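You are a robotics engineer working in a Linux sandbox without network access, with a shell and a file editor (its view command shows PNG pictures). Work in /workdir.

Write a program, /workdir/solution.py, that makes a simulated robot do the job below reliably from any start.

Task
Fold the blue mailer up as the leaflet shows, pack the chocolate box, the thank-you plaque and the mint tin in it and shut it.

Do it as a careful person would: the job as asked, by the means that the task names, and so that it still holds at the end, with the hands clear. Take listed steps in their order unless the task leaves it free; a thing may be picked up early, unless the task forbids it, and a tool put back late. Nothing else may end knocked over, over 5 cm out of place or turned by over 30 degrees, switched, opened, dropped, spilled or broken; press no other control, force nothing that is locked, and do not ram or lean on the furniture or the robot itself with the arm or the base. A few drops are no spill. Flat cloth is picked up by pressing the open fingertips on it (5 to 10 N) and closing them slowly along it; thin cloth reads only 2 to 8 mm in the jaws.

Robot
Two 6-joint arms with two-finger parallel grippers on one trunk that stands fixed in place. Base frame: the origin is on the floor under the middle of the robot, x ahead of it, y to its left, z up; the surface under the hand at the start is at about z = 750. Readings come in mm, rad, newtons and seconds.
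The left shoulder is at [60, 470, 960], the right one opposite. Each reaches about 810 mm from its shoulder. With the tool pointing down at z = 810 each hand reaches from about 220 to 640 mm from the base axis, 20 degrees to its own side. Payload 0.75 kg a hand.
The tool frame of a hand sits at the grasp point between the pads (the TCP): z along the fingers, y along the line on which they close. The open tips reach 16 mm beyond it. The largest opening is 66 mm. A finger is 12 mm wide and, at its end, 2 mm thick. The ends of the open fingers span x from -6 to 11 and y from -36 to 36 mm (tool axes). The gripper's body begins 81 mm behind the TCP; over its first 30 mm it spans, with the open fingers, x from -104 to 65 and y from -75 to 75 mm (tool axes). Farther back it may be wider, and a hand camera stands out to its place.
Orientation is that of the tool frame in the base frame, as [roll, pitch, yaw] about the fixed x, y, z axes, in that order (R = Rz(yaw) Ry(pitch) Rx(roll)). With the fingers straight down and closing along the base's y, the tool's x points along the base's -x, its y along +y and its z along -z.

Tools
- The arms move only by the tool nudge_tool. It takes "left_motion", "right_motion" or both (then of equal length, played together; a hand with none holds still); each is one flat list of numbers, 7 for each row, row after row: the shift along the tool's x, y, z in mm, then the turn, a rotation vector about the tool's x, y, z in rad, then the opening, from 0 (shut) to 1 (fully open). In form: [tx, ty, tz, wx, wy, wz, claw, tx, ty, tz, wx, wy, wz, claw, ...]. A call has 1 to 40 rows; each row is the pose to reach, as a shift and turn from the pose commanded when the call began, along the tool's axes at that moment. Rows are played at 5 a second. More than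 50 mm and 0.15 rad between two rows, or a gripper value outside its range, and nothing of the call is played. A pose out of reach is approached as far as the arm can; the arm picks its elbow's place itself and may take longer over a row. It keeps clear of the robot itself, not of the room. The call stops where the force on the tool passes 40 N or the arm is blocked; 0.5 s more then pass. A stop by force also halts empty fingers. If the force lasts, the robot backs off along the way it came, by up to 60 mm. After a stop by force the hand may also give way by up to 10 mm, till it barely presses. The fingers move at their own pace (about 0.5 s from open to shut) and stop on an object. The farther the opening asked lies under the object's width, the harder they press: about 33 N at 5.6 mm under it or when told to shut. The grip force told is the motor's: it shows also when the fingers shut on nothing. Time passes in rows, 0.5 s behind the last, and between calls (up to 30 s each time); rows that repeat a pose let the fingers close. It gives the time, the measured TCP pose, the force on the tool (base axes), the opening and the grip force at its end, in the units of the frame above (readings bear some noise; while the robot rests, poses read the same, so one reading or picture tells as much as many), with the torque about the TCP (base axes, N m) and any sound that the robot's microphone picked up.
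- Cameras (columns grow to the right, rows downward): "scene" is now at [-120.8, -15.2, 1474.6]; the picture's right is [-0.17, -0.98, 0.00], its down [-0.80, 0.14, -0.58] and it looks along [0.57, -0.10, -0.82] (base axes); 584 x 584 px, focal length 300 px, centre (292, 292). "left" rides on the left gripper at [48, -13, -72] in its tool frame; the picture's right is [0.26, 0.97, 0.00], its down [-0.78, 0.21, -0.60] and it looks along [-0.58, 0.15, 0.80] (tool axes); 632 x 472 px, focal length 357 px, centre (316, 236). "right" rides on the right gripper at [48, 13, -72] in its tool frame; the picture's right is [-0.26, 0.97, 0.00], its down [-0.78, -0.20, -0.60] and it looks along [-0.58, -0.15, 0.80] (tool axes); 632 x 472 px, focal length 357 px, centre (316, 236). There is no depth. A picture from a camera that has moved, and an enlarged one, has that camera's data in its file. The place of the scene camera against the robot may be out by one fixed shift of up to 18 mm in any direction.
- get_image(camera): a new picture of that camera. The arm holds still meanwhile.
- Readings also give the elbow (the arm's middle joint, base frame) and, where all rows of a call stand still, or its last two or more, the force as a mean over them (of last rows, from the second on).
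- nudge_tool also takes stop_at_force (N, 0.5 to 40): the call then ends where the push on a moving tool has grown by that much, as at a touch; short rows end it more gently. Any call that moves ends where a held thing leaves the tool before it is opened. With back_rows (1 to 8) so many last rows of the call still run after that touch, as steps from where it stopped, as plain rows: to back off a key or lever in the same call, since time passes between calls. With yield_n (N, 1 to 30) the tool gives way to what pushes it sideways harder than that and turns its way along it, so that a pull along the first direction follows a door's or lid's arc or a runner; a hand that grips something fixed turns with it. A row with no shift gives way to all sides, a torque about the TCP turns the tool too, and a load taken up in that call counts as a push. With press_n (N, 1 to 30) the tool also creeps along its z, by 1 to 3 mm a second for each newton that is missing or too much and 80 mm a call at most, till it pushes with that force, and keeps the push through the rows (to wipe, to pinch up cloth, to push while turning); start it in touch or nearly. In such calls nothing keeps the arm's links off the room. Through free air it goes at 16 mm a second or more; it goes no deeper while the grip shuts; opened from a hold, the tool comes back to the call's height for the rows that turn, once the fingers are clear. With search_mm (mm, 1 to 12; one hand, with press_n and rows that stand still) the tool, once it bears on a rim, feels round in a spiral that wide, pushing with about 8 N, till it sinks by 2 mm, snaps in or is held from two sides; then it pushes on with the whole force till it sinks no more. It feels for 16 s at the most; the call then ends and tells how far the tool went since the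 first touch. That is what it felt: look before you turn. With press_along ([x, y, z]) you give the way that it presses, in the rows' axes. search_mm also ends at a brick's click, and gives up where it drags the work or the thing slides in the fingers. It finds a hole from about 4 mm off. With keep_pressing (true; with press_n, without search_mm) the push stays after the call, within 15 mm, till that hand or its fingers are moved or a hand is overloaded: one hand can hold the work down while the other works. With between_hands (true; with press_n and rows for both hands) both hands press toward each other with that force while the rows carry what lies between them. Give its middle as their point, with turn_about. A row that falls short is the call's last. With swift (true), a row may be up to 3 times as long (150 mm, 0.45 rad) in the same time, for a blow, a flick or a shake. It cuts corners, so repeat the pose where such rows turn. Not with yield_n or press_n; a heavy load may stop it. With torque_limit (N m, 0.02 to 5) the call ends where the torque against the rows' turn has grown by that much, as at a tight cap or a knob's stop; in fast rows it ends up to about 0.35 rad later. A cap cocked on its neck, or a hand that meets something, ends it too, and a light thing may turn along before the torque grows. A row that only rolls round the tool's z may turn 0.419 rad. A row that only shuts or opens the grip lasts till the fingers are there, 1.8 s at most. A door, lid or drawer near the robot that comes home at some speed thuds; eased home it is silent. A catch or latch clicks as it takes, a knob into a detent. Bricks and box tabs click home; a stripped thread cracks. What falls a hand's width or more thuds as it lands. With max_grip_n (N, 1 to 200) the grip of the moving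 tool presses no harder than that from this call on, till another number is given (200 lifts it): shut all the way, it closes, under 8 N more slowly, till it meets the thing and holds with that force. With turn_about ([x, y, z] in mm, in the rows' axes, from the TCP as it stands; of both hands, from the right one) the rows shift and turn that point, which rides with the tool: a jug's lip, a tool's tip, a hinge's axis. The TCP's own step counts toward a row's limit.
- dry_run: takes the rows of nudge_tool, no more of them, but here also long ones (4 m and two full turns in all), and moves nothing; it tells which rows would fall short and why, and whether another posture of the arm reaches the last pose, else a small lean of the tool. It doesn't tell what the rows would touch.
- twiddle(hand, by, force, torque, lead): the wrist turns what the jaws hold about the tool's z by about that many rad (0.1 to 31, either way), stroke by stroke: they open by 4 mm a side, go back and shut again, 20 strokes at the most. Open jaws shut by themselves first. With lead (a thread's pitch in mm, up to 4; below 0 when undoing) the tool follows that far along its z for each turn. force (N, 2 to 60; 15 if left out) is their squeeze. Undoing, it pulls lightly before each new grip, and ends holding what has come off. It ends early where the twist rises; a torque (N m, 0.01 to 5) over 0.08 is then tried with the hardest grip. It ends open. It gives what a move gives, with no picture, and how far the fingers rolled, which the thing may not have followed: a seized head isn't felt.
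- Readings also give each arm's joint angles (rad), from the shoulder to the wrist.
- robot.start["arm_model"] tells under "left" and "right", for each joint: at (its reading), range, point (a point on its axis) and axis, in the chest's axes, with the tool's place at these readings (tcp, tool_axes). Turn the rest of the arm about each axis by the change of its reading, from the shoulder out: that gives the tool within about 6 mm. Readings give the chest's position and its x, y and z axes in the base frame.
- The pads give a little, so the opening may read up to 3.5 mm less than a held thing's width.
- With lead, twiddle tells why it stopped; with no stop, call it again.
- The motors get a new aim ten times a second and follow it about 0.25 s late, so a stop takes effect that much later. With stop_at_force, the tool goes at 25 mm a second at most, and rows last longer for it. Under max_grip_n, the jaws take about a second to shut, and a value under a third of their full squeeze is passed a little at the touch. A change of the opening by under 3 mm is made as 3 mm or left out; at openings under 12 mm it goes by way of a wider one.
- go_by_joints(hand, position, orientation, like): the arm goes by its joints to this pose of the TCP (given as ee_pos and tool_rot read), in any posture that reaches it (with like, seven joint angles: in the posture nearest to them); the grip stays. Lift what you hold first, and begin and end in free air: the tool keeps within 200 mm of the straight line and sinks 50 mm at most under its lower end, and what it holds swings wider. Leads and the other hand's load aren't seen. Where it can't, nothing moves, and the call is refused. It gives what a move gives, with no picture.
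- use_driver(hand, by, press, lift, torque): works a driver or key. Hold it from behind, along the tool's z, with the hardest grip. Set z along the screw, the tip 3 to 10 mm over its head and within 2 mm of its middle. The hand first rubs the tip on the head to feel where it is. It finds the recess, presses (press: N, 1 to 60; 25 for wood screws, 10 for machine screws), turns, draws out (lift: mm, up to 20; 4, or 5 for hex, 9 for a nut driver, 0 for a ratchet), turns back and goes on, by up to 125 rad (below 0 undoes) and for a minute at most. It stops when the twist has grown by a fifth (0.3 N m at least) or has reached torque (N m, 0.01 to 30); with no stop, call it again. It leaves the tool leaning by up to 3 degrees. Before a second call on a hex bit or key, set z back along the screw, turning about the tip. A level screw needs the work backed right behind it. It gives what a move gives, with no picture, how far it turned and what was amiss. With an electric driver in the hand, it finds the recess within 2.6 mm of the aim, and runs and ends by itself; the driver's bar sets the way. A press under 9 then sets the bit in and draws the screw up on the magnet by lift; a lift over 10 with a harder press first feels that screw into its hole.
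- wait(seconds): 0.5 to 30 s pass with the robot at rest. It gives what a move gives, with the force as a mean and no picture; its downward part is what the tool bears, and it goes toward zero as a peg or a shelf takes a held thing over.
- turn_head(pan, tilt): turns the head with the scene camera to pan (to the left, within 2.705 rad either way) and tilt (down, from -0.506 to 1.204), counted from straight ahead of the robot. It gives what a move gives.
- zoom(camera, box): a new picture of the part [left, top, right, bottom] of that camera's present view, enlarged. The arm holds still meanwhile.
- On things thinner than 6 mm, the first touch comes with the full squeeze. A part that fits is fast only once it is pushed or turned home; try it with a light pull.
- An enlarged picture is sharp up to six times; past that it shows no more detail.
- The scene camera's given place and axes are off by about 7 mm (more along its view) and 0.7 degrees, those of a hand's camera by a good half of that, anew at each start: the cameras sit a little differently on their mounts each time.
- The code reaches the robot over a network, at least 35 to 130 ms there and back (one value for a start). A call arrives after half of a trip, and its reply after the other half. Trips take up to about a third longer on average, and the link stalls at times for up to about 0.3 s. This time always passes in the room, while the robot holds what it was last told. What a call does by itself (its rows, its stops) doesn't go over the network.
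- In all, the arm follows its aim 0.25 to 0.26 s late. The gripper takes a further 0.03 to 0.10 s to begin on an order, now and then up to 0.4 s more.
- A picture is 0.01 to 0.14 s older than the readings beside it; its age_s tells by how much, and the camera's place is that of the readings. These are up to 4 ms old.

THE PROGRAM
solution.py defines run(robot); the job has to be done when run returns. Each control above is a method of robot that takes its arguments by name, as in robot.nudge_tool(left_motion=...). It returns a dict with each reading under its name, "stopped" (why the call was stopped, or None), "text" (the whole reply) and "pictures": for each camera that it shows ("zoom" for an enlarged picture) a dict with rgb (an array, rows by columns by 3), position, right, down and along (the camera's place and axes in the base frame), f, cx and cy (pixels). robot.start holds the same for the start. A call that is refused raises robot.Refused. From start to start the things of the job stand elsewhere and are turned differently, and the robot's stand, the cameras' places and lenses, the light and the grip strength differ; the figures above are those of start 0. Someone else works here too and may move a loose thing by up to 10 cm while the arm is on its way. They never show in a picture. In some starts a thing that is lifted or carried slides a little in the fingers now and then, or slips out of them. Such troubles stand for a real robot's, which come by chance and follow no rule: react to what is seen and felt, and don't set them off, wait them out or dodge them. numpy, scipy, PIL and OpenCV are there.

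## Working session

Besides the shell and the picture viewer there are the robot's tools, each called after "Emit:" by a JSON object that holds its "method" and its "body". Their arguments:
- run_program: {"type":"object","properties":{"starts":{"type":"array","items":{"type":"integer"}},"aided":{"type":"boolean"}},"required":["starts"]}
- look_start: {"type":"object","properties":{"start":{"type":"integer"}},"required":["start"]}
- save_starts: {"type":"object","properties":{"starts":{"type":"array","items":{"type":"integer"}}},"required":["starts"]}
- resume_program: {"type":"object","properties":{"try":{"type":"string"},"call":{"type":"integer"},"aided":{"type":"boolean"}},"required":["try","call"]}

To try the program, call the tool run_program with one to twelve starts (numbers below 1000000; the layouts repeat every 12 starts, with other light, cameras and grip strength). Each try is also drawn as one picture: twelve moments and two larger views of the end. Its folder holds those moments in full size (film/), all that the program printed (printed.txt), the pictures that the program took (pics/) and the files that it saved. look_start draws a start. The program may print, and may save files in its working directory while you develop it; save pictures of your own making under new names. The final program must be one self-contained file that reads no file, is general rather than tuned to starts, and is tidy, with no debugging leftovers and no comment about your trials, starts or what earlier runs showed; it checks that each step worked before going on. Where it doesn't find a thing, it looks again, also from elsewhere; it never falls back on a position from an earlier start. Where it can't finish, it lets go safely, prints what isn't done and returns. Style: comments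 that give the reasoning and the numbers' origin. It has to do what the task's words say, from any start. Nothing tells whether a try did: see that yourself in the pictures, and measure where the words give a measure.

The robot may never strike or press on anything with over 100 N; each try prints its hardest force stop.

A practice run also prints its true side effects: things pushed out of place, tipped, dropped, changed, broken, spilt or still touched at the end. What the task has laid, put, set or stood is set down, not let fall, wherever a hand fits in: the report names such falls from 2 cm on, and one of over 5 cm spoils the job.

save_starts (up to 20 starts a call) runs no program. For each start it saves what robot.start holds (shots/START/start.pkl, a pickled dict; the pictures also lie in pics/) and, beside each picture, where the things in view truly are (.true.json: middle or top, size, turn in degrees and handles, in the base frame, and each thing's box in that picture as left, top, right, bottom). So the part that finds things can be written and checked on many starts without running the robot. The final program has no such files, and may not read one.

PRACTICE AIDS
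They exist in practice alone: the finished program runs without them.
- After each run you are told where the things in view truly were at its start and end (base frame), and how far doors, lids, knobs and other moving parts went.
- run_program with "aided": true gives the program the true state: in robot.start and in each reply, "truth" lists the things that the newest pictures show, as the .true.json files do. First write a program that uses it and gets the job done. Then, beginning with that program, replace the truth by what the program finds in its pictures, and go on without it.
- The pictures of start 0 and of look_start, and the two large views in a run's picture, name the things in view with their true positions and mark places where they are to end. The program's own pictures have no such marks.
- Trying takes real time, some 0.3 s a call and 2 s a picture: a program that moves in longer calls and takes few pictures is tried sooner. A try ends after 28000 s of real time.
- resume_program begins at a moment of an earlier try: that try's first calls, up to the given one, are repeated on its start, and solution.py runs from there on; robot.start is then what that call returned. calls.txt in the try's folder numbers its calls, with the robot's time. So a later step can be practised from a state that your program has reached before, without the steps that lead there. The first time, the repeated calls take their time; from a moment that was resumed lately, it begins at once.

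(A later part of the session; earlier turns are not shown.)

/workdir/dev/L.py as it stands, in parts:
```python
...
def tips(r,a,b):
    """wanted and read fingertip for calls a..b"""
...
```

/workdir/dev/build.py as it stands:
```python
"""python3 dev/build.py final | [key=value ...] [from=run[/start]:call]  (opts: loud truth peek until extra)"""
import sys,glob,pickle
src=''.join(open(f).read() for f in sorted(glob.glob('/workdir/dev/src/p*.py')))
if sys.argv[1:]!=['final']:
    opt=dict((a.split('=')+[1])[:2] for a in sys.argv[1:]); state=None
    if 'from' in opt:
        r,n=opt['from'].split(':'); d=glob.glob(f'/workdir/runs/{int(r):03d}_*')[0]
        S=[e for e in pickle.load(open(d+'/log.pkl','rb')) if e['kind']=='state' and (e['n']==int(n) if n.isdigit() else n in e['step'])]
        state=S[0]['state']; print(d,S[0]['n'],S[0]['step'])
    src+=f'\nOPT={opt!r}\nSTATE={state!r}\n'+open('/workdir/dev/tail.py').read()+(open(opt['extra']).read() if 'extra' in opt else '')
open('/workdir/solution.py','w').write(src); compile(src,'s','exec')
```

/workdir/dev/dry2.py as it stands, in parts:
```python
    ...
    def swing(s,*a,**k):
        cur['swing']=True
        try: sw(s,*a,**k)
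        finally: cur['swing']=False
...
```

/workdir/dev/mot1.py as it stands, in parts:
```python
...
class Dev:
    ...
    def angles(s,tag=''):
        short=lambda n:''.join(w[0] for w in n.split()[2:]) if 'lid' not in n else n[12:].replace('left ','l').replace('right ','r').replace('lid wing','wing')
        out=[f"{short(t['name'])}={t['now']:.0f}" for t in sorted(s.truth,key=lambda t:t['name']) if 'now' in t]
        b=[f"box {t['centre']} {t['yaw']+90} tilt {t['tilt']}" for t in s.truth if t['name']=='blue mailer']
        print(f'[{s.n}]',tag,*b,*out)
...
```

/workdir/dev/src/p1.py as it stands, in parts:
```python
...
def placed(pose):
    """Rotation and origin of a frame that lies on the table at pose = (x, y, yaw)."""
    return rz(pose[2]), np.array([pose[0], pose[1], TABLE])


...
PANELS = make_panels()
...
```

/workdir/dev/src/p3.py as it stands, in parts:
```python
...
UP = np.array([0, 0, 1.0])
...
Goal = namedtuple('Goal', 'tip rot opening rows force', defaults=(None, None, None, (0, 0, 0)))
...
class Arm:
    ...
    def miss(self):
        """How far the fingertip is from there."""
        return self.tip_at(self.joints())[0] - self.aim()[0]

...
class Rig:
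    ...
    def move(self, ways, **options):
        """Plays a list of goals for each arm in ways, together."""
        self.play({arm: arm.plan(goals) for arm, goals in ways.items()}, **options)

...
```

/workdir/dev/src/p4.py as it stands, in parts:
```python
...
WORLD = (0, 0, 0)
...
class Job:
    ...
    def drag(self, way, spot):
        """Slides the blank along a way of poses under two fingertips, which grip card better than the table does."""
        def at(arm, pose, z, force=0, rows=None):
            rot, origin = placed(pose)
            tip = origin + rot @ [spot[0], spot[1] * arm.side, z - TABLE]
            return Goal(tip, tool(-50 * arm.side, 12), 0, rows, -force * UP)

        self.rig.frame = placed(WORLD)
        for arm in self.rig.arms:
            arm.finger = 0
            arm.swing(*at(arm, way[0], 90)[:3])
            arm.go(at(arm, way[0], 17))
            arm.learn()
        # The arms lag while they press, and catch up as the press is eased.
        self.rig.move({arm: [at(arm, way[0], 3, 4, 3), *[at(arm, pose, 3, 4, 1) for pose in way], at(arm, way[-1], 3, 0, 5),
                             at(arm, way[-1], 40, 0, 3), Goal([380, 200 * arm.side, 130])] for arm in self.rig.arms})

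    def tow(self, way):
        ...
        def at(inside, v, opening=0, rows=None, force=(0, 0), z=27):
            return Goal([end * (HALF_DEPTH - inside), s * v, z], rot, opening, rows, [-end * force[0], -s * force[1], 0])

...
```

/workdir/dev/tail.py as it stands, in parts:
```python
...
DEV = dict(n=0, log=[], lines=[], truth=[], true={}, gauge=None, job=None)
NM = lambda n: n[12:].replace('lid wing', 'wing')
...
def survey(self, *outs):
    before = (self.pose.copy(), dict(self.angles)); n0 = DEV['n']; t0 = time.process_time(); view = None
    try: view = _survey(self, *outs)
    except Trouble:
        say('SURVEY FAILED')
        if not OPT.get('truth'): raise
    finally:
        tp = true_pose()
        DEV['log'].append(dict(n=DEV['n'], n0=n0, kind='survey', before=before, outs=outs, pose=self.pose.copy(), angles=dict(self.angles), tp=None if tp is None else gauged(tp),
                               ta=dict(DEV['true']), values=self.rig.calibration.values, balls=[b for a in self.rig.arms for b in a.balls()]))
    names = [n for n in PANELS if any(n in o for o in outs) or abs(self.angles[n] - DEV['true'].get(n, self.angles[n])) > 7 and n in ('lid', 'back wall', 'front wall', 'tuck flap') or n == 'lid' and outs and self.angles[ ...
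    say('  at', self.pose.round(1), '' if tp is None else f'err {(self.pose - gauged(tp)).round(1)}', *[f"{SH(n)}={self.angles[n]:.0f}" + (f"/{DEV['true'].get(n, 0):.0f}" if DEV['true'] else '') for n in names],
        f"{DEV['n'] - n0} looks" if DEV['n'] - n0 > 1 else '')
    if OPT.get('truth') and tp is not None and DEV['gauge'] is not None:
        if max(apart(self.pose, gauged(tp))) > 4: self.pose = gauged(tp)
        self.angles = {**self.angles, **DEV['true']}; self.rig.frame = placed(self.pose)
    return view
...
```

```bash
cd /workdir; python3 - <<'E'
s=open('dev/tail.py').read()
s=s.replace("""+ (f"/{DEV['true'].get(n, 0):.0f}" if DEV['true'] else '')""","""+ (f"/{fresh[n]:.0f}" if n in fresh else '')""")
s=s.replace("""    names = [n for n in PANELS if any(n in o for o in outs) or abs(self.angles[n] - DEV['true'].get(n, self.angles[n])) > 7""","""    fresh = {NM(t['name']): t['now'] for t in DEV['truth'] if 'now' in t}; DEV['log'][-1]['fresh'] = fresh
    names = [n for n in PANELS if any(n in o for o in outs) or abs(self.angles[n] - fresh.get(n, self.angles[n])) > 7""")
s=s.replace("self.angles = {**self.angles, **DEV['true']};","self.angles = {**self.angles, **fresh};")
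open('dev/tail.py','w').write(s)
s=open('dev/src/p4.py').read()
s=s.replace('''        # The arms lag while they press, and catch up as the press is eased.
        self.rig.move({arm: [at(arm, way[0], 3, 4, 3), *[at(arm, pose, 3, 4, 1) for pose in way], at(arm, way[-1], 3, 0, 5),
                             at(arm, way[-1], 40, 0, 3), Goal([380, 200 * arm.side, 130])] for arm in self.rig.arms})
''','''        self.rig.move({arm: [at(arm, way[0], 3, 4, 3)] for arm in arms})
        landed = {arm: arm.miss() for arm in arms}
        self.rig.move({arm: [at(arm, pose, 3, 4, 1) for pose in way] for arm in arms})
        # The soft arms lag; their readings tell by how much.
        ends = {arm: at(arm, way[-1], 3).tip + (landed[arm] - arm.miss()) * [1, 1, 0] for arm in arms}
        self.rig.move({arm: [Goal(end, rows=4, force=-4 * UP), Goal(end, rows=2), Goal(end + 37 * UP, rows=2),
                             Goal([380, 200 * arm.side, 130])] for arm, end in ends.items()})
''').replace('''        self.rig.frame = placed(WORLD)
        for arm in self.rig.arms:
            arm.finger = 0
            arm.swing(*at(arm, way[0], 90)''','''        arms, self.rig.frame = self.rig.arms, placed(WORLD)
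        for arm in arms:
            arm.finger = 0
            arm.swing(*at(arm, way[0], 90)''')
open('dev/src/p4.py','w').write(s)
E
python3 -c "
exec(open('/workdir/dev/L.py').read()); tips(61,113,175)"; python3 dev/dry2.py 3 0 0 0 | head -1
```

```text
114 l [448.  39.  90.] miss [-2.8  0.4 -6.5] [0.4 0.7 0.1] F [0. 0. 0.] w 0 0.0
115 l [448.  39.  17.] miss [-4.4  1.2 -6.7] [ 0.4  0.8 -0.3] F [0. 0. 0.] w 0 0.0
116 r [ 318. -162.   90.] miss [-1.  -0.6 -3.1] [-0.1  0.4 -0.1] F [0. 0. 0.] w 0 0.0
117 r [ 318. -162.   17.] miss [-1.9 -0.3 -2.4] [-0.2  0.7  0. ] F [0. 0. 0.] w 0 0.0
118 l [380. 200. 130.] miss [ 1.9 -1.3  3.1] [-0.2 -0.5  0.2] F [0. 0. 0.] w 0 0.0
118 r [ 380. -200.  130.] miss [ 1.8 -2.2  0.1] [-0.3 -0.6 -0.3] F [0. 0. 0.] w 0 0.0
121 l [393. 119.  90.] miss [-0.4  1.7 -4.2] [ 0.3  0.  -0. ] F [0. 0. 0.] w 0 0.0
122 l [393. 119.  17.] miss [-3.3  0.7 -5.2] [ 0.3  0.7 -0.4] F [0. 0. 0.] w 0 0.0
123 r [ 373. -140.   90.] miss [-1.6 -1.1 -3.8] [-0.3  0.2  0.2] F [0. 0. 0.] w 0 0.0
124 r [ 373. -140.   17.] miss [-2.5 -1.8 -4. ] [-0.5  0.5  0.3] F [0. 0. 0.] w 0 0.0
125 l [380. 200. 130.] miss [0.7 0.4 2.6] [-0.1 -0.6  0.6] F [0. 0. 0.] w 0 0.0
125 r [ 380. -200.  130.] miss [ 0.2 -0.8  2.1] [ 0.3 -0.  -0.2] F [0. 0. 0.] w 0 0.0
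127 l [175.  60.  50.] miss [-1.9  0.7 -7.7] [0.3 0.4 0.1] F [0. 0. 0.] w 0 0.0
128 r [ 188. -160.   50.] miss [-2.1 -2.4 -6.9] [-0.5  0.7  0.2] F [0. 0. 0.] w 66 65.9
129 l [175.  60.  17.] miss [ -4.5   1.3 -10.3] [ 0.2  0.8 -0. ] F [0. 0. 0.] w 0 0.0
130 l [175.  60.   3.] miss [-3.4  0.6  1. ] [ 0.9  0.3 -0.5] F [  0.   0. -10.] w 0 0.0
131 r [ 188. -160.   14.] miss [-1.8 -1.3 -7.2] [-0.3  0.9 -0.3] F [0. 0. 0.] w 66 65.9
132 r [ 188. -152.    1.] miss [-0.2  0.3 -1. ] [ 1.2  0.9 -1.1] F [ 0.  6. -2.] w 66 65.9
133 r [ 188. -137.   43.] miss [1.2 2.3 1.2] [ 1.8  0.1 -0.4] F [ 0.  5. -3.] w 66 65.9
134 l [175.  60.   3.] miss [-1.1  3.   1.1] [ 0.9  0.2 -0.3] F [  0.   0. -10.] w 0 0.0
134 r [ 188. -137.   43.] miss [1.3 3.2 2.6] [ 1.8 -0.  -0.3] F [ 0.  5. -3.] w 66 65.9
135 r [ 150. -220.   50.] miss [ 0.2 -0.9 -1.2] [0.1 0.  0.1] F [0. 0. 0.] w 66 65.9
136 l [-10. 110.  60.] miss [ 0.3 -1.5  0.7] [-0.1  0.  -0.3] F [0. 0. 0.] w 0 0.0
138 l [-43.  35.  45.] miss [-0.9  1.3 -4.5] [0.2 0.3 0.1] F [0. 0. 0.] w 0 0.0
139 r [ 149. -148.   10.] miss [ 1.4 -2.1 -1. ] [-0.4 -0.3 -0.2] F [0. 0. 0.] w 66 65.9
140 l [-43.  35.  17.] miss [-1.   1.1 -4. ] [0.3 0.1 0. ] F [0. 0. 0.] w 0 0.0
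141 l [-43.  35.   3.] miss [-2.3  1.3  0. ] [-0.5  1.1  1.2] F [  0.   0. -18.] w 0 0.0
142 r [ 33. -74.  95.] miss [-5.1  0.  -2.4] [-0.8 -0.2  1.3] F [-2.  0. -1.] w 66 65.9
143 r [ 33. -74.  95.] miss [-1.5 -4.2  2.3] [-0.1 -0.5  1. ] F [-2.  0. -1.] w 0 3.1
144 r [-14. -74.  54.] miss [ 4.2 -4.7 11.2] [-0.2 -3.7  1.9] F [  0.   0. -12.] w 0 3.1
145 l [-43.  35.   3.] miss [-0.7  0.3 -0.2] [-0.8  1.   1.2] F [  0.   0. -18.] w 0 0.0
145 r [-14. -74.  54.] miss [-2.2 -6.4 -5.4] [-1.8 -2.4  2. ] F [  0.   0. -12.] w 0 3.1
146 r [ 70. -74.  95.] miss [ 3.  -5.1  0.8] [-0.  -0.7 -0.3] F [0. 0. 0.] w 0 3.9
147 r [ 100. -230.  130.] miss [-0.5 -0.4 -0.2] [-0. -0. -0.] F [0. 0. 0.] w 66 65.9
148 l [-50. 120.  70.] miss [ 0.4 -0.7  1.2] [-0.1  0.  -0. ] F [0. 0. 0.] w 0 0.0
150 l [-10. 110.  45.] miss [-0.8  0.6 -4.4] [ 0.4  0.1 -0.3] F [0. 0. 0.] w 0 0.0
151 r [-120. -130.   90.] miss [-0.5 -0.3 -0.5] [0.2 0.2 0.2] F [0. 0. 0.] w 66 65.9
152 l [34. 84. 30.] miss [-2.1  2.2 -5.3] [0.6 0.3 0.1] F [0. 0. 0.] w 0 0.0
153 l [34. 84. 17.] miss [-1.2  1.2 -5. ] [0.3 0.3 0.2] F [0. 0. 0.] w 0 0.0
154 l [34. 84.  3.] miss [-2.6  3.5 -0.5] [ 1.8 -1.5 -2.7] F [ -2.   0. -19.] w 0 0.0
155 r [-138.   60.   14.] miss [-3.1 -5.1 -7.7] [-1.   0.5  0.3] F [0. 0. 0.] w 66 65.9
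156 r [-131.   60.    1.] miss [ 0.5 -0.9  0.3] [-0.8 -1.6  2. ] F [ 6.  0. -2.] w 66 65.9
157 r [-104.   60.   58.] miss [28.8 -8.   3.2] [-0.4 -3.1 -0.9] F [ 6.  0. -2.] w 66 65.9
158 r [-5. 60. 33.] miss [ 8.1 -2.   7.7] [-0.  -0.9  0.1] F [ 3.  0. -5.] w 23 23.8
159 l [34. 84.  3.] miss [ 1.2  2.7 -0.6] [ 1.5 -1.9 -2.3] F [ -2.   0. -19.] w 0 0.0
159 r [-5. 60. 33.] miss [11.1 -2.3  2.4] [-0.  -1.  -0.3] F [ 3.  0. -5.] w 23 23.4
160 r [ -20. -200.  130.] miss [2.6 0.9 2.2] [ 0.2 -0.3 -0.2] F [0. 0. 0.] w 66 65.9
161 l [-20. 200. 130.] miss [-0.   0.2  1.6] [-0.   0.2  0. ] F [0. 0. 0.] w 0 0.0
163 l [-10. 110.  45.] miss [-0.5  1.7 -3.5] [0.3 0.  0.3] F [0. 0. 0.] w 0 0.0
164 r [-120. -130.   90.] miss [-1.  -2.  -3.8] [-0.2  0.1  0.1] F [0. 0. 0.] w 66 65.9
165 l [34. 84. 30.] miss [-1.8  1.8 -5.4] [0.5 0.4 0.3] F [0. 0. 0.] w 0 0.0
166 l [34. 84. 17.] miss [-0.5  1.1 -4.7] [0.6 0.3 0.2] F [0. 0. 0.] w 0 0.0
167 l [34. 84.  3.] miss [-1.9  2.2 -0.5] [ 1.4 -1.5 -2.3] F [ -2.   0. -19.] w 0 0.0
168 r [-139.   60.   14.] miss [-4.8 -6.3 -8.9] [-1.4  0.5  0.1] F [0. 0. 0.] w 66 65.9
169 r [-130.   60.    1.] miss [13.7 -2.9  0.4] [-0.5 -1.9  0.6] F [ 6.  0. -2.] w 66 65.5
170 r [-104.   60.   58.] miss [ 43.3 -17.   -1.7] [-0.7 -3.4 -1.9] F [ 6.  0. -2.] w 66 65.9
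171 r [-5. 60. 33.] miss [ 16.8 -11.3  -6.7] [-0.9 -0.8 -1.1] F [ 3.  0. -5.] w 23 23.0
172 l [34. 84.  3.] miss [-1.3  1.4 -0.6] [ 1.4 -1.5 -2.3] F [ -2.   0. -19.] w 0 0.0
172 r [-5. 60. 33.] miss [ 17.4 -10.7  -6.3] [-0.9 -0.8 -1.1] F [ 3.  0. -5.] w 23 23.0
173 r [ -20. -200.  130.] miss [4.2 1.1 2.4] [ 0.5 -0.5 -0. ] F [0. 0. 0.] w 66 65.5
174 l [-20. 200. 130.] miss [-0.5 -0.7  1.2] [-0.1 -0.3  0.2] F [0. 0. 0.] w 0 0.0
3 [0. 0. 0.] undone [] 305 calls 3324.0 rows 101 pics
```

```bash
cd /workdir && ls dev dev/src && wc -l dev/src/*.py dev/tail.py dev/build.py && cat dev/src/p1.py
```

```text
dev:
L.py
base0.py
build.py
cal2.pkl
col.py
dry.py
dry2.py
geom.py
jerr.py
kin.py
lib.py
mk.py
mont.py
mot0.py
mot1.py
rect.py
sag.py
src
tail.py
tips.py
vis0.py
work.pkl

dev/src:
p1.py
p2.py
p3.py
p4.py
  250 dev/src/p1.py
  399 dev/src/p2.py
  214 dev/src/p3.py
  716 dev/src/p4.py
  116 dev/tail.py
   11 dev/build.py
 1706 total
"""Folds a roll-end mailer from its flat blank, packs three things in it and shuts it.

The arms' readings are degrees off and the folds need millimetres, so the program first calibrates
both arms and all cameras on the blank's known outline. After that the scene camera measures the
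mailer's place and fold angles before and after every step, and a step that has not taken is redone.

Lengths are in mm, forces in N; angles are in degrees, except joint angles (rad).
"""
import re
from collections import defaultdict, namedtuple
from contextlib import suppress
from functools import partial

import cv2
import numpy as np
from scipy import ndimage
from scipy.spatial.transform import Rotation


class Trouble(Exception):
    """A step cannot go on as planned."""


# ---------------------------------------------------------------------------------- geometry

def rx(deg):
    c, s = np.cos(np.radians(deg)), np.sin(np.radians(deg))
    return np.array([[1, 0, 0], [0, c, -s], [0, s, c]])


def ry(deg):
    c, s = np.cos(np.radians(deg)), np.sin(np.radians(deg))
    return np.array([[c, 0, s], [0, 1, 0], [-s, 0, c]])


def rz(deg):
    c, s = np.cos(np.radians(deg)), np.sin(np.radians(deg))
    return np.array([[c, -s, 0], [s, c, 0], [0, 0, 1]])


def rotvec(matrix):
    return Rotation.from_matrix(matrix).as_rotvec()


def rotmat(vector):
    return cv2.Rodrigues(np.array(vector, float))[0]


def unit(v):
    return np.asarray(v, float) / np.linalg.norm(v, axis=-1, keepdims=True)


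def wrap(deg, period=360):
    return (deg + period / 2) % period - period / 2


def grid(*axes):
    """All combinations of the axes' values, one to a row."""
    return np.stack(np.meshgrid(*axes, indexing='ij'), -1).reshape(-1, len(axes))


TABLE = 750.0
DECK_X, DECK_Z = 168.0, 833.0     # front top edge of the robot's own deck, which overhangs the table


def placed(pose):
    """Rotation and origin of a frame that lies on the table at pose = (x, y, yaw)."""
    return rz(pose[2]), np.array([pose[0], pose[1], TABLE])


# ---------------------------------------------------------------------------------- the arms

HANDS = ('left', 'right')
SIDE = {'left': 1, 'right': -1}
OTHER = {'left': 'right', 'right': 'left'}

# Links and joint ranges from robot.start["arm_model"]. Both arms are built alike; the left one
# only counts three of its joints the other way round.
UPPER_ARM, FOREARM, WRIST_TO_TCP = np.array([59.55, 0, 300.0]), 300.0, 199.7
JOINT_MIN = np.array([-3.054, -1.815, 0.035, -3.054, -1.832, -3.054])
JOINT_MAX = np.array([3.054, 1.221, 3.106, 3.054, 2.199, 3.054])
JOINT_SIGN = {'left': np.array([-1, 1, 1, -1, 1, -1]), 'right': np.ones(6)}
FLANGE = np.array([[0, 0, 1.0], [0, 1, 0], [-1, 0, 0]])
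DOWN = np.diag([-1.0, 1, -1])
JAWS = 66.0
# The fingers in the tool frame, measured in the hand cameras' pictures: the end of the shut pair, and
# three edges near the end of an open one. A finger's outer flank slopes by 22 degrees.
FINGERTIP = np.array([2.8, 0, 15.4])
FINGER_EDGES = (((-0.1, 32.4, 15.4), (5.7, 32.4, 15.4)),
                ((-2.7, 32.6, 13.5), (-6.0, 33.4, 3.3)),
                ((8.1, 35.0, 13.5), (10.2, 39.2, 3.3)))


def shoulder(hand):
    return np.array([60.0, 470.0 * SIDE[hand], 960.0])


def chain(hand, q):
    """TCP, tool axes, joint axes and a point on each joint axis."""
    a = np.degrees(q)
    top, turn = shoulder(hand), rz(a[0])
    upper = turn @ ry(a[1])
    elbow = top + upper @ UPPER_ARM
    fore = upper @ ry(a[2] - 90)
    wrist = elbow + fore[:, 0] * FOREARM
    rolled = fore @ rx(a[3])
    end = rolled @ ry(a[4]) @ rx(a[5])
    axes = np.array([[0, 0, 1.0], turn[:, 1], turn[:, 1], fore[:, 0], rolled[:, 1], end[:, 0]])
    return wrist + end[:, 0] * WRIST_TO_TCP, end @ FLANGE, axes, np.array([top, top, elbow, wrist, wrist, wrist])


def forward(hand, q):
    return chain(hand, q)[:2]


def flipped(q):
    """The other wrist posture that gives the same tool pose."""
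    return q + [0, 0, 0, np.pi, -2 * q[4], np.pi]


def inverse(hand, tcp, rot, near=None):
    """Elbow-up joint angles: the wrist posture nearest to near, else the one bent downward."""
    wrist = tcp - rot[:, 2] * WRIST_TO_TCP - shoulder(hand)
    span, upper = np.linalg.norm(wrist), np.linalg.norm(UPPER_ARM)
    if not 30 < span < upper + FOREARM - 0.01:
        raise Trouble(f'the {hand} arm cannot reach that far')
    crank = np.arctan2(UPPER_ARM[0], UPPER_ARM[2])
    q1 = np.arctan2(wrist[1], wrist[0])
    q2 = (np.arctan2(np.hypot(*wrist[:2]), wrist[2]) - crank
          - np.arccos((upper**2 + span**2 - FOREARM**2) / (2 * upper * span)))
    q3 = np.pi + crank - np.arccos((upper**2 + FOREARM**2 - span**2) / (2 * upper * FOREARM))
    m = (rz(np.degrees(q1)) @ ry(np.degrees(q2 + q3) - 90)).T @ rot @ FLANGE.T
    q = np.array([q1, q2, q3, np.arctan2(m[1, 0], -m[2, 0]), np.arccos(np.clip(m[0, 0], -1, 1)),
                  np.arctan2(m[0, 1], m[0, 2])])
    if near is None:
        return q
    return min((near + wrap(k - near, 2 * np.pi) for k in (q, flipped(q))), key=lambda k: np.abs(k - near).sum())


def arm_balls(hand, q, opening):
    """Balls (middle, radius) that together hold the arm, to tell what it hides."""
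    tcp, rot, _, (top, _, elbow, wrist, _, _) = chain(hand, q)
    balls = [((0, s * (opening / 2 + y), z), r) for s in (1, -1) for y, z, r in ((0, 8, 11), (6, -12, 19), (12, -42, 28))]
    balls += [((0, y, -82), 34) for y in (-55, 0, 55)] + [((0, 0, z), 52) for z in (-130, -170, -210)]
    balls += [((50, 0, -82), 28), ((-40, 0, -118), 30), ((-85, 0, -114), 40)]
    links = np.r_[np.linspace(wrist, elbow, 7), np.linspace(elbow, top, 7)]
    return [(tcp + rot @ middle, r) for middle, r in balls] + [(middle, 52) for middle in links]


def tool(azimuth, tilt, roll=0):
    """Fingers that lean by tilt from straight down, toward azimuth.

    At roll 0 the jaws close level and the hand camera is underneath; at 180 it is on top.
    """
    return rz(azimuth) @ ry(-tilt) @ DOWN @ rz(roll)


# ---------------------------------------------------------------------------------- the mailer
# Its frame: origin on the table under the middle of the base, u toward the lid, v to the left.
# All sizes are measured on the flat blank; the creases lie in the card's middle plane.

CARD = 2.8
MID = CARD / 2
HALF_DEPTH, HALF_WIDTH = 56.5, 98.1     # from the middle of the base to its creases
FRONT_EDGE, LID_CREASE, TUCK_CREASE = -130.5, 131.4, 238.5
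WING_CREASE, WING_EDGE = 87.2, 152.0
INNER_EDGE = 251.5                      # free edge of an inner wall, between its tabs


class Panel:
    """A flat convex piece of the blank that turns up about hinge (two points, in the turn's sense)."""

    def __init__(self, parent, hinge, outline, cut):
        self.parent, self.outline = parent, np.array(outline, float)
        self.hinge = np.array([*hinge[0], 0.0])
        self.axis = unit(np.array([*hinge[1], 0.0]) - self.hinge)
        ends = np.roll(self.outline, -1, axis=0)
        self.normals = unit((ends - self.outline)[:, ::-1] * [1, -1])
        self.normals *= np.sign(((self.outline - self.outline.mean(0)) * self.normals).sum(1))[:, None]
        self.reach = (self.outline * self.normals).sum(1)
        # Points every 4 mm along the rim; cut has a "c" for each side that is a cut, not a crease.
        rim = [(*(a + unit(b - a) * along), 0, *normal, 0, kind == 'c')
               for a, b, normal, kind in zip(self.outline, ends, self.normals, cut)
               for length in [np.linalg.norm(b - a)] if length > 6
               for along in np.linspace(2.5, length - 2.5, int(length / 4))]
        rim = np.array([p for p in rim if not is_notch_or_tab(*p[:2])], float)
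        self.rim, self.outward, self.cut = rim[:, :3], rim[:, 3:6], rim[:, 6] > 0

    def outside(self, points):
        """How far points of the panel's plane lie outside it; below zero inside."""
        return (points[:, :2] @ self.normals.T - self.reach).max(1)


def is_notch_or_tab(u, v):
    return (u < FRONT_EDGE + 1 and abs(v) < 14) or (abs(v) > INNER_EDGE - 1 and 16 < abs(u) < 43)


def make_panels():
    def strip(near, far, half):
        return [(near, half), (far, half), (far, -half), (near, -half)]

    def across(u):
        return (u, 0), (u, -np.sign(u))

    tuck = [(TUCK_CREASE, 82), (284, 82), (295, 79), (304, 70.5), (307, 59)]
    panels = {
        'base': Panel(None, across(1), strip(-HALF_DEPTH, HALF_DEPTH, HALF_WIDTH), '----'),
        'front wall': Panel('base', across(-HALF_DEPTH), strip(-HALF_DEPTH, FRONT_EDGE, 94.9), '-c--'),
        'back wall': Panel('base', across(HALF_DEPTH), strip(HALF_DEPTH, LID_CREASE, 94.9), '----'),
        'lid': Panel('back wall', across(LID_CREASE), strip(LID_CREASE, TUCK_CREASE, WING_CREASE), '----'),
        'tuck flap': Panel('lid', across(TUCK_CREASE), tuck + [(u, -v) for u, v in tuck[::-1]], 'c' * 9 + '-')}
    ear = [(59.3, 94.9), (59.3, 143), (63, 146.5), (113.5, 146.5), (127, 121), (128.5, 94.9)]
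    wing = [(132, WING_CREASE), (134, 100), (137.5, 111), (146, 124), (160, 138), (178.5, WING_EDGE),
            (209.5, WING_EDGE), (231.5, WING_CREASE)]

    def band(near, far, half_near, half_far):
        return [(half_near, near), (half_far, far), (-half_far, far), (-half_near, near)]

    for hand, s in SIDE.items():
        for name, parent, outline, cut in (
                ('back ear', 'back wall', ear, 'ccccc-'),
                ('front ear', 'front wall', [(-u, v) for u, v in ear], 'ccccc-'),
                ('wing', 'lid', wing, 'ccccccc-'),
                ('outer wall', 'base', band(HALF_WIDTH, 173.3, 57.5, 57.5), 'c-c-'),
                ('wall top', hand + ' outer wall', band(173.3, 180.1, 53.5, 53.5), 'c-c-'),
                ('inner wall', hand + ' wall top', band(180.1, INNER_EDGE, 53.5, 50.7), 'ccc-')):
            crease = s * outline[0][1]
            panels[f'{hand} {name}'] = Panel(parent, ((0, crease), (s, crease)), np.array(outline) * [1, s], cut)
    return panels


PANELS = make_panels()


def panel_frames(pose, angles):
    """Rotation and origin that carry each panel from the flat blank to where it is folded."""
    rot, origin = placed(pose)
    frames = {None: (rot, origin + [0, 0, MID])}
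    for name, panel in PANELS.items():
        rot, origin = frames[panel.parent]
        turn = rotmat(np.radians(angles.get(name, 0)) * panel.axis)
        frames[name] = rot @ turn, origin + rot @ (panel.hinge - turn @ panel.hinge)
    del frames[None]
    return frames


# The things to pack, in the order of the stack: length, width and height.
THINGS = {'chocolate box': (110, 50, 17), 'thank-you plaque': (90, 52, 16), 'mint tin': (70, 45, 16)}
# Their colours against the table's grey, as log(red / green) and log(green / blue).
TINTS = {'chocolate box': (1.2, 0.0), 'thank-you plaque': (0.39, 0.48), 'mint tin': (-0.62, 0.35)}
```

```bash
cd /workdir && cat dev/src/p3.py && cat dev/tail.py dev/build.py
```

```text
# ---------------------------------------------------------------------------------- moving

# The joints are soft and have friction. Measured in free air and against the table, a joint rests
# lower than told by SAG, trails by LAG the way it last turned, and gives way by STIFFNESS (N m / rad).
SAG = np.radians([0, 0.7, 0.25, 0, 0.15, 0])
LAG = np.radians([0.1, 0.85, 0.47, 0.25, 0.2, 0.15])
STIFFNESS = np.array([50, 265, 227, 14, 45, 10.4])
UP = np.array([0, 0, 1.0])

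# Where the working fingertip is to go, in the rig's frame, and the force it is to exert there.
# rot and opening stay as they are if left out; rows sets the pace, a fifth of a second each.
Goal = namedtuple('Goal', 'tip rot opening rows force', defaults=(None, None, None, (0, 0, 0)))


def between(first, last, share):
    return first @ rotmat(share * rotvec(first.T @ last))


def turn_between(first, last):
    return np.linalg.norm(rotvec(first.T @ last))


class Arm:
    """Moves one fingertip to true places, by commanding what the soft, miscalibrated arm needs."""

    def __init__(self, rig, hand):
        self.rig, self.hand, self.side = rig, hand, SIDE[hand]
        self.opening = self.width()
        self.finger = 0         # the one that works: 1 or -1 along the tool's y, or 0 for their middle
        self.way_back = []      # joint angles and openings since the hand last stood free
        self.restart()

    def restart(self):
        """Goes on from where the arm really is."""
        self.q, self.sent = self.joints(), self.reading()
        self.trail, self.bias, self.force = np.zeros(6), np.zeros(6), np.zeros(3)

    def width(self):
        return self.rig.reply[f'{self.hand}_width']

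    def reading(self):
        reply = self.rig.reply
        return (np.array(reply[f'{self.hand}_ee_pos']),
                Rotation.from_euler('xyz', reply[f'{self.hand}_tool_rot']).as_matrix())

    def joints(self):
        """The joint angles as read; the tool's pose gives them more finely than their own readings."""
        coarse = np.delete(self.rig.reply[f'{self.hand}_joint angles'], 2) * JOINT_SIGN[self.hand]
        return inverse(self.hand, *self.reading(), coarse)

    def tip_in_tool(self, opening):
        return FINGERTIP + [0, self.finger * opening / 2, 0]

    def tip_at(self, q):
        offsets, shift, _ = self.rig.calibration.arm(self.hand)
        (tcp, rot), (axes, origin) = forward(self.hand, q + offsets), self.rig.frame
        return (tcp + shift + rot @ self.tip_in_tool(self.opening) - origin) @ axes, axes.T @ rot

    def aim(self):
        """Where the fingertip is meant to be, and the tool's axes."""
        return self.tip_at(self.q)

    def miss(self):
        """How far the fingertip is from there."""
        return self.tip_at(self.joints())[0] - self.aim()[0]

    def balls(self):
        offsets, shift, _ = self.rig.calibration.arm(self.hand)
        return [(middle + shift, radius) for middle, radius in arm_balls(self.hand, self.joints() + offsets, self.width())]

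    def joints_for(self, tip, rot, opening, near=None, flip=False):
        offsets, shift, _ = self.rig.calibration.arm(self.hand)
        axes, origin = self.rig.frame
        tcp = origin + axes @ (tip - rot @ self.tip_in_tool(opening)) - shift
        q = inverse(self.hand, tcp, axes @ rot, None if near is None else near + offsets)
        q = (wrap(flipped(q), 2 * np.pi) if flip else q) - offsets
        if np.any(q < JOINT_MIN + 0.02) or np.any(q > JOINT_MAX - 0.02):
            raise Trouble(f'the {self.hand} arm would pass a joint limit')
        return q

    def plan(self, goals):
        """Joint angles, opening and force for each row of a way along straight lines."""
        (tip, rot), opening, force, q, steps = self.aim(), self.opening, self.force, self.q, []
        for goal in goals:
            to_tip, to_force = np.array(goal.tip, float), np.array(goal.force, float)
            to_rot = rot if goal.rot is None else goal.rot
            to_opening = opening if goal.opening is None else goal.opening
            rows = goal.rows or int(max(np.linalg.norm(to_tip - tip) / 30, turn_between(rot, to_rot) / 0.11)) + 1
            for share in np.arange(1, rows + 1) / rows:
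                width = opening + share * (to_opening - opening)
                q = self.joints_for(tip + share * (to_tip - tip), between(rot, to_rot, share), width, q)
                steps.append((q, width, force + share * (to_force - force)))
            tip, rot, opening, force = to_tip, to_rot, to_opening, to_force
        return steps

    def command(self, q, opening, force):
        """The pose to send so that the joints come to q and the fingertip exerts the force."""
        self.trail = np.clip(self.trail + (q - self.q) / np.radians(0.15), -1, 1)
        self.q, self.opening, self.force = q, opening, force
        tcp, rot, axes, points = chain(self.hand, q)
        torque = np.cross(axes, tcp + rot @ self.tip_in_tool(opening) - points) @ (self.rig.frame[0] @ force) / 1000
        return (*forward(self.hand, q - SAG + LAG * self.trail + self.bias + torque / STIFFNESS), opening)

    def go(self, *goals, **options):
        self.rig.move({self: goals}, **options)

    def learn(self, gain=0.8):
        """Makes up for the error that is left in free air. The first joint's is half friction."""
        self.bias = self.bias + gain * np.array([0.5, 1, 1, 1, 1, 1]) * (self.q - self.joints())

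    def swing(self, tip, rot, opening, flip=False):
        """Goes to a new posture through free air, turning all joints evenly; flip bends the wrist upward."""
        goal = self.joints_for(np.array(tip, float), rot, opening, flip=flip)
        self.bias = np.zeros(6)
        if self.q[4] * goal[4] < 0:     # rows cannot lead the wrist through its straight posture
            straight = self.q + (goal - self.q) * self.q[4] / (self.q[4] - goal[4])
            bend = np.array([0, 0, 0, 0, 0.2 * np.sign(self.q[4]), 0])
            self._turn_joints(straight + bend, opening)
            self.hop(straight - bend)
        self._turn_joints(goal, opening)
        self.free()

    def _turn_joints(self, goal, opening):
        # A joint moves the fingers by up to 700 mm a radian; this keeps a row under about 40 mm.
        rows = int(np.linalg.norm((goal - self.q) * [17, 17, 14, 8, 8, 8])) + 1
        self.rig.play({self: [(q, opening, np.zeros(3)) for q in np.linspace(self.q, goal, rows + 1)[1:]]})

    def hop(self, q):
        """A short move by joints, after which the commanded pose is known exactly."""
        tcp, rot = forward(self.hand, q)
        self.rig.call('go_by_joints', hand=self.hand, position=tcp.tolist(),
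                      orientation=Rotation.from_matrix(rot).as_euler('xyz').tolist(),
                      like=np.insert(q * JOINT_SIGN[self.hand], 2, 0).tolist())
        self.trail = np.clip(self.trail + (q - self.q) / np.radians(0.15), -1, 1)
        self.q, self.sent = q, (tcp, rot)

    def free(self):
        """Notes that the hand stands free here."""
        self.way_back = [(self.q, self.opening)]

    def back_off(self):
        """Returns along the way it came to where it last stood free."""
        steps = [(q, opening, np.zeros(3)) for q, opening in self.way_back[::-1]]
        if len(steps) > 1:
            self.rig.play({self: steps}, max_grip_n=200)
        self.free()


class Rig:
    """The robot, with its newest readings and the frame in which goals are given."""

    def __init__(self, robot):
        self.robot, self.reply, self.heard = robot, robot.start, ''
        self.calibration, self.frame = Calibration(), placed((0, 0, 0))
        self.arms = [Arm(self, hand) for hand in HANDS]

    def call(self, control, **arguments):
        try:
            reply = getattr(self.robot, control)(**arguments)
        except self.robot.Refused as refusal:
            raise Trouble(f'{control} was refused: {refusal}') from None
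        if 'left_ee_pos' in reply:
            self.reply = reply
        self.heard += ''.join(line for line in reply['text'].splitlines() if line.startswith('heard'))
        return reply

    def wait(self, seconds):
        self.call('wait', seconds=seconds)

    def move(self, ways, **options):
        """Plays a list of goals for each arm in ways, together."""
        self.play({arm: arm.plan(goals) for arm, goals in ways.items()}, **options)

    def play(self, plans, **options):
        count = max(map(len, plans.values()))
        plans = {arm: plan + plan[-1:] * (count - len(plan)) for arm, plan in plans.items()}
        held = {arm: (*arm.sent, arm.opening) for arm in self.arms}
        poses = {arm: [held[arm]] + [arm.command(*step) for step in plans[arm]] for arm in plans}
        # A row may be 50 mm and 0.15 rad long at most; longer ones are split for both hands alike.
        rows = []
        for k in range(count):
            pairs = {arm: poses[arm][k:k + 2] for arm in plans}
            parts = 1 + int(max(max(np.linalg.norm(b[0] - a[0]) / 48, turn_between(a[1], b[1]) / 0.145)
                                for a, b in pairs.values()))
            rows += [(k, {arm: (a[0] + share * (b[0] - a[0]), between(a[1], b[1], share), a[2] + share * (b[2] - a[2]))
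                          for arm, (a, b) in pairs.items()}) for share in np.arange(1, parts + 1) / parts]
        while rows:
            stop = self._send([row for _, row in rows[:40]], options)
            reached = re.search(r'row (\d+)', stop or '')
            played = min(int(reached[1]) - 1 if reached else 40, len(rows))
            if stop:     # every stop makes the present pose the commanded one, for both hands
                for arm in self.arms:
                    arm.sent = arm.reading()
            if stop and 'held thing left' not in stop:
                for arm, plan in plans.items():
                    arm.way_back += [step[:2] for step in plan[:max(0, rows[min(played, len(rows) - 1)][0] - 2)]]
                for arm in self.arms:
                    arm.restart()
                raise Trouble(stop)
            # Card that slides out between the fingers is reported as lost, but that is meant to happen.
            rows = [(k, {**held, **row} if stop else row) for k, row in rows[played:]]
        for arm, plan in plans.items():
            arm.way_back += [step[:2] for step in plan]

    def _send(self, rows, options):
        motions = {f'{arm.hand}_motion': [float(number) for tcp, rot, opening in (row[arm] for row in rows)
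                                          for number in (*(tcp - arm.sent[0]) @ arm.sent[1], *rotvec(arm.sent[1].T @ rot),
                                                         np.clip(opening / JAWS, 0, 1))] for arm in rows[0]}
        stop = self.call('nudge_tool', **motions, **options)['stopped']
        for arm, (tcp, rot, _) in rows[-1].items():
            arm.sent = tcp, rot
        return stop


# ======================= development only
import pickle, time, traceback
np.set_printoptions(suppress=True, linewidth=220)
DEV = dict(n=0, log=[], lines=[], truth=[], true={}, gauge=None, job=None)
NM = lambda n: n[12:].replace('lid wing', 'wing')
SH = lambda n: ''.join(w[0] for w in n.split()) if n != 'lid' else 'lid'
def say(*a):
    line = f"{DEV['n']} " + ' '.join(str(x) for x in a); DEV['lines'].append(line)
    if OPT.get('loud'): print(line)
_call = Rig.call
def call(self, control, **a):
    r = _call(self, control, **a); DEV['n'] += 1
    if r.get('truth') and control in ('zoom', 'get_image'):
        DEV['truth'] = r['truth']; DEV['true'].update({NM(t['name']): t['now'] for t in r['truth'] if 'now' in t})
    extra = [l for l in r['text'].split('\n') if l.startswith('heard')] + [f'{k} {r[k]}' for k in r if 'reach' in k]
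    if extra or r.get('stopped'): say('   ', *extra, (r.get('stopped') or '')[:70])
    DEV['log'].append(dict(n=DEV['n'], kind=control, r={k: v for k, v in r.items() if k not in ('text', 'pictures')}, frame=self.frame,
                           pics={k: dict(p, rgb=cv2.imencode('.png', p['rgb'])[1]) for k, p in r.get('pictures', {}).items() if control in ('zoom', 'get_image') and not DEV.get('peeking')},
                           arms={a.hand: (a.q, a.opening, a.finger, a.force) for a in getattr(self, 'arms', [])}))
    return r
Rig.call = call
def true_pose():
    M = {'left outer wall': (0, 98.1), 'right outer wall': (0, -98.1), 'front wall': (-56.5, 0), 'back wall': (56.5, 0)}; A = []; B = []; yaws = []
    for t in DEV['truth']:
        k = t['name'][12:]
        if k in M: A.append(M[k]); B.append(t['pivot'][:2])
        if t['name'] == 'blue mailer': A.append((0, 0)); B.append(t['centre'][:2]); yaws.append(t['yaw'] + 90.)
    if not A or not yaws: return None
    A = np.array(A, float); B = np.array(B, float); a = A - A.mean(0); b = B - B.mean(0)
    if len(A) > 2: yaws.append(np.degrees(np.arctan2((a[:, 0] * b[:, 1] - a[:, 1] * b[:, 0]).sum(), (a * b).sum())))
    yaw = yaws[-1] + wrap(yaws[0] - yaws[-1], 180) / 2
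    return np.r_[B.mean(0) - rz(yaw)[:2, :2] @ A.mean(0), yaw]
def gauged(p):
    if DEV['gauge'] is None: return p
    est, tru = DEV['gauge']; return np.r_[est[:2] + rz(est[2] - tru[2])[:2, :2] @ (p[:2] - tru[:2]), p[2] + est[2] - tru[2]]
_survey = Lookout.survey
def survey(self, *outs):
    before = (self.pose.copy(), dict(self.angles)); n0 = DEV['n']; t0 = time.process_time(); view = None
    try: view = _survey(self, *outs)
    except Trouble:
        say('SURVEY FAILED')
        if not OPT.get('truth'): raise
    finally:
        tp = true_pose()
        DEV['log'].append(dict(n=DEV['n'], n0=n0, kind='survey', before=before, outs=outs, pose=self.pose.copy(), angles=dict(self.angles), tp=None if tp is None else gauged(tp),
                               ta=dict(DEV['true']), values=self.rig.calibration.values, balls=[b for a in self.rig.arms for b in a.balls()]))
    fresh = {NM(t['name']): t['now'] for t in DEV['truth'] if 'now' in t}; DEV['log'][-1]['fresh'] = fresh
    names = [n for n in PANELS if any(n in o for o in outs) or abs(self.angles[n] - fresh.get(n, self.angles[n])) > 7 and n in ('lid', 'back wall', 'front wall', 'tuck flap') or n == 'lid' and outs and self.angles['back wall'] > 45]
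    say('  at', self.pose.round(1), '' if tp is None else f'err {(self.pose - gauged(tp)).round(1)}', *[f"{SH(n)}={self.angles[n]:.0f}" + (f"/{fresh[n]:.0f}" if n in fresh else '') for n in names],
        f"{DEV['n'] - n0} looks" if DEV['n'] - n0 > 1 else '')
    if OPT.get('truth') and tp is not None and DEV['gauge'] is not None:
        if max(apart(self.pose, gauged(tp))) > 4: self.pose = gauged(tp)
        self.angles = {**self.angles, **fresh}; self.rig.frame = placed(self.pose)
    return view
Lookout.survey = survey
_find = Lookout.find
def find(self, name, *a, **k):
    p = _find(self, name, *a, **k)
    for t in DEV['truth']:
        if t['name'] == name:
            e = p[:3] - gauged(np.array([*t['centre'][:2], t['yaw']], float)); e[2] = wrap(e[2], 180)
            if np.abs(e).max() > 3: say('  find', name, p.round(), 'err', e.round(1))
    return p
Lookout.find = find
_solve = Calibration.solve
def solve(self):
    r = _solve(self); tp = true_pose()
    if tp is not None: DEV['gauge'] = self.poses[-1].copy(), tp
    say('  cal', {k: round(float(v), 2) for k, v in r.items()}, self.values[:6].round(1), self.values[15:21].round(1), '' if tp is None else (self.poses[-1] - tp).round(1)); return r
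Calibration.solve = solve
def snapshot(job):
    return pickle.dumps(dict(n=DEV['n'], true=DEV['true'], gauge=DEV['gauge'], frame=job.rig.frame, values=job.rig.calibration.values, mounts=job.rig.calibration.mounts,
        arms=[{k: v for k, v in a.__dict__.items() if k != 'rig'} for a in job.rig.arms], look={k: v for k, v in job.lookout.__dict__.items() if k not in ('rig', 'whole', 'pan')},
        holder=job.holder and job.holder.hand, job={k: v for k, v in job.__dict__.items() if k not in ('rig', 'left', 'right', 'lookout', 'holder')}))
def restore(job, blob):
    s = pickle.loads(blob); DEV.update(n=s['n'], true=s['true'], gauge=s['gauge']); job.rig.frame = s['frame']; job.rig.calibration.values = s['values']; job.rig.calibration.mounts = s['mounts']
    for a, d in zip(job.rig.arms, s['arms']): a.__dict__.update(d)
    job.lookout.__dict__.update(s['look']); job.__dict__.update(s['job']); job.holder = s['holder'] and getattr(job, s['holder'])
class Enough(Exception): pass
_attempt = Job.attempt
def attempt(self, name, action):
    if getattr(action, 'func', None) != self.lookout.survey and name != 'clear the hands':
        DEV['log'].append(dict(n=DEV['n'], kind='state', step=name, state=snapshot(self)))
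        if OPT.get('until') and OPT['until'] in name: raise Enough
        say(name.upper(), f"t={self.rig.reply['time_s']:.0f}")
    def logged():
        try: action()
        except Trouble as t: say('  TROUBLE', str(t)[:90], [(f.name, f.lineno) for f in traceback.extract_tb(t.__traceback__)][1:3]); raise
    _attempt(self, name, logged)
Job.attempt = attempt
def peek(tag='', cam='scene'):
    """truth of the moment, for practice"""
    job = DEV['job']; old = dict(DEV['true']); DEV['peeking'] = 1; job.rig.call('get_image', camera=cam); DEV['peeking'] = 0; tp = true_pose()
    say('   ', tag, '' if tp is None else gauged(tp).round(1), *[f'{SH(n)}={v:.0f}' for n, v in DEV['true'].items() if abs(v - old.get(n, 0)) > 1.5],
        *[f"{a.hand[0]}{(a.aim()[0] + a.miss()).round(1)} miss{a.miss().round(1)} w{a.width()}" for a in job.rig.arms if abs(a.aim()[0][1]) < 280 and a.aim()[0][2] < 220])
if OPT.get('peek'):
    _play = Rig.play
    def play(self, plans, **o):
        _play(self, plans, **o)
        if min(a.aim()[0][2] for a in plans) < 200: peek()
    Rig.play = play
_run = run
_init = Job.__init__
def init(self, robot):
    _init(self, robot); DEV['job'] = self
    if STATE: restore(self, STATE)
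Job.__init__ = init
def run(robot):
    try: _run(robot)
    except Enough: pass
    except Exception as e:
        print('ERROR', repr(e)[:200], [(f.name, f.lineno) for f in traceback.extract_tb(e.__traceback__)][-5:])
    finally:
        pickle.dump(DEV['log'], open('log.pkl', 'wb')); open('dev.txt', 'w').write('\n'.join(DEV['lines']) + '\n')
"""python3 dev/build.py final | [key=value ...] [from=run[/start]:call]  (opts: loud truth peek until extra)"""
import sys,glob,pickle
src=''.join(open(f).read() for f in sorted(glob.glob('/workdir/dev/src/p*.py')))
if sys.argv[1:]!=['final']:
    opt=dict((a.split('=')+[1])[:2] for a in sys.argv[1:]); state=None
    if 'from' in opt:
        r,n=opt['from'].split(':'); d=glob.glob(f'/workdir/runs/{int(r):03d}_*')[0]
        S=[e for e in pickle.load(open(d+'/log.pkl','rb')) if e['kind']=='state' and (e['n']==int(n) if n.isdigit() else n in e['step'])]
        state=S[0]['state']; print(d,S[0]['n'],S[0]['step'])
    src+=f'\nOPT={opt!r}\nSTATE={state!r}\n'+open('/workdir/dev/tail.py').read()+(open(opt['extra']).read() if 'extra' in opt else '')
open('/workdir/solution.py','w').write(src); compile(src,'s','exec')
```

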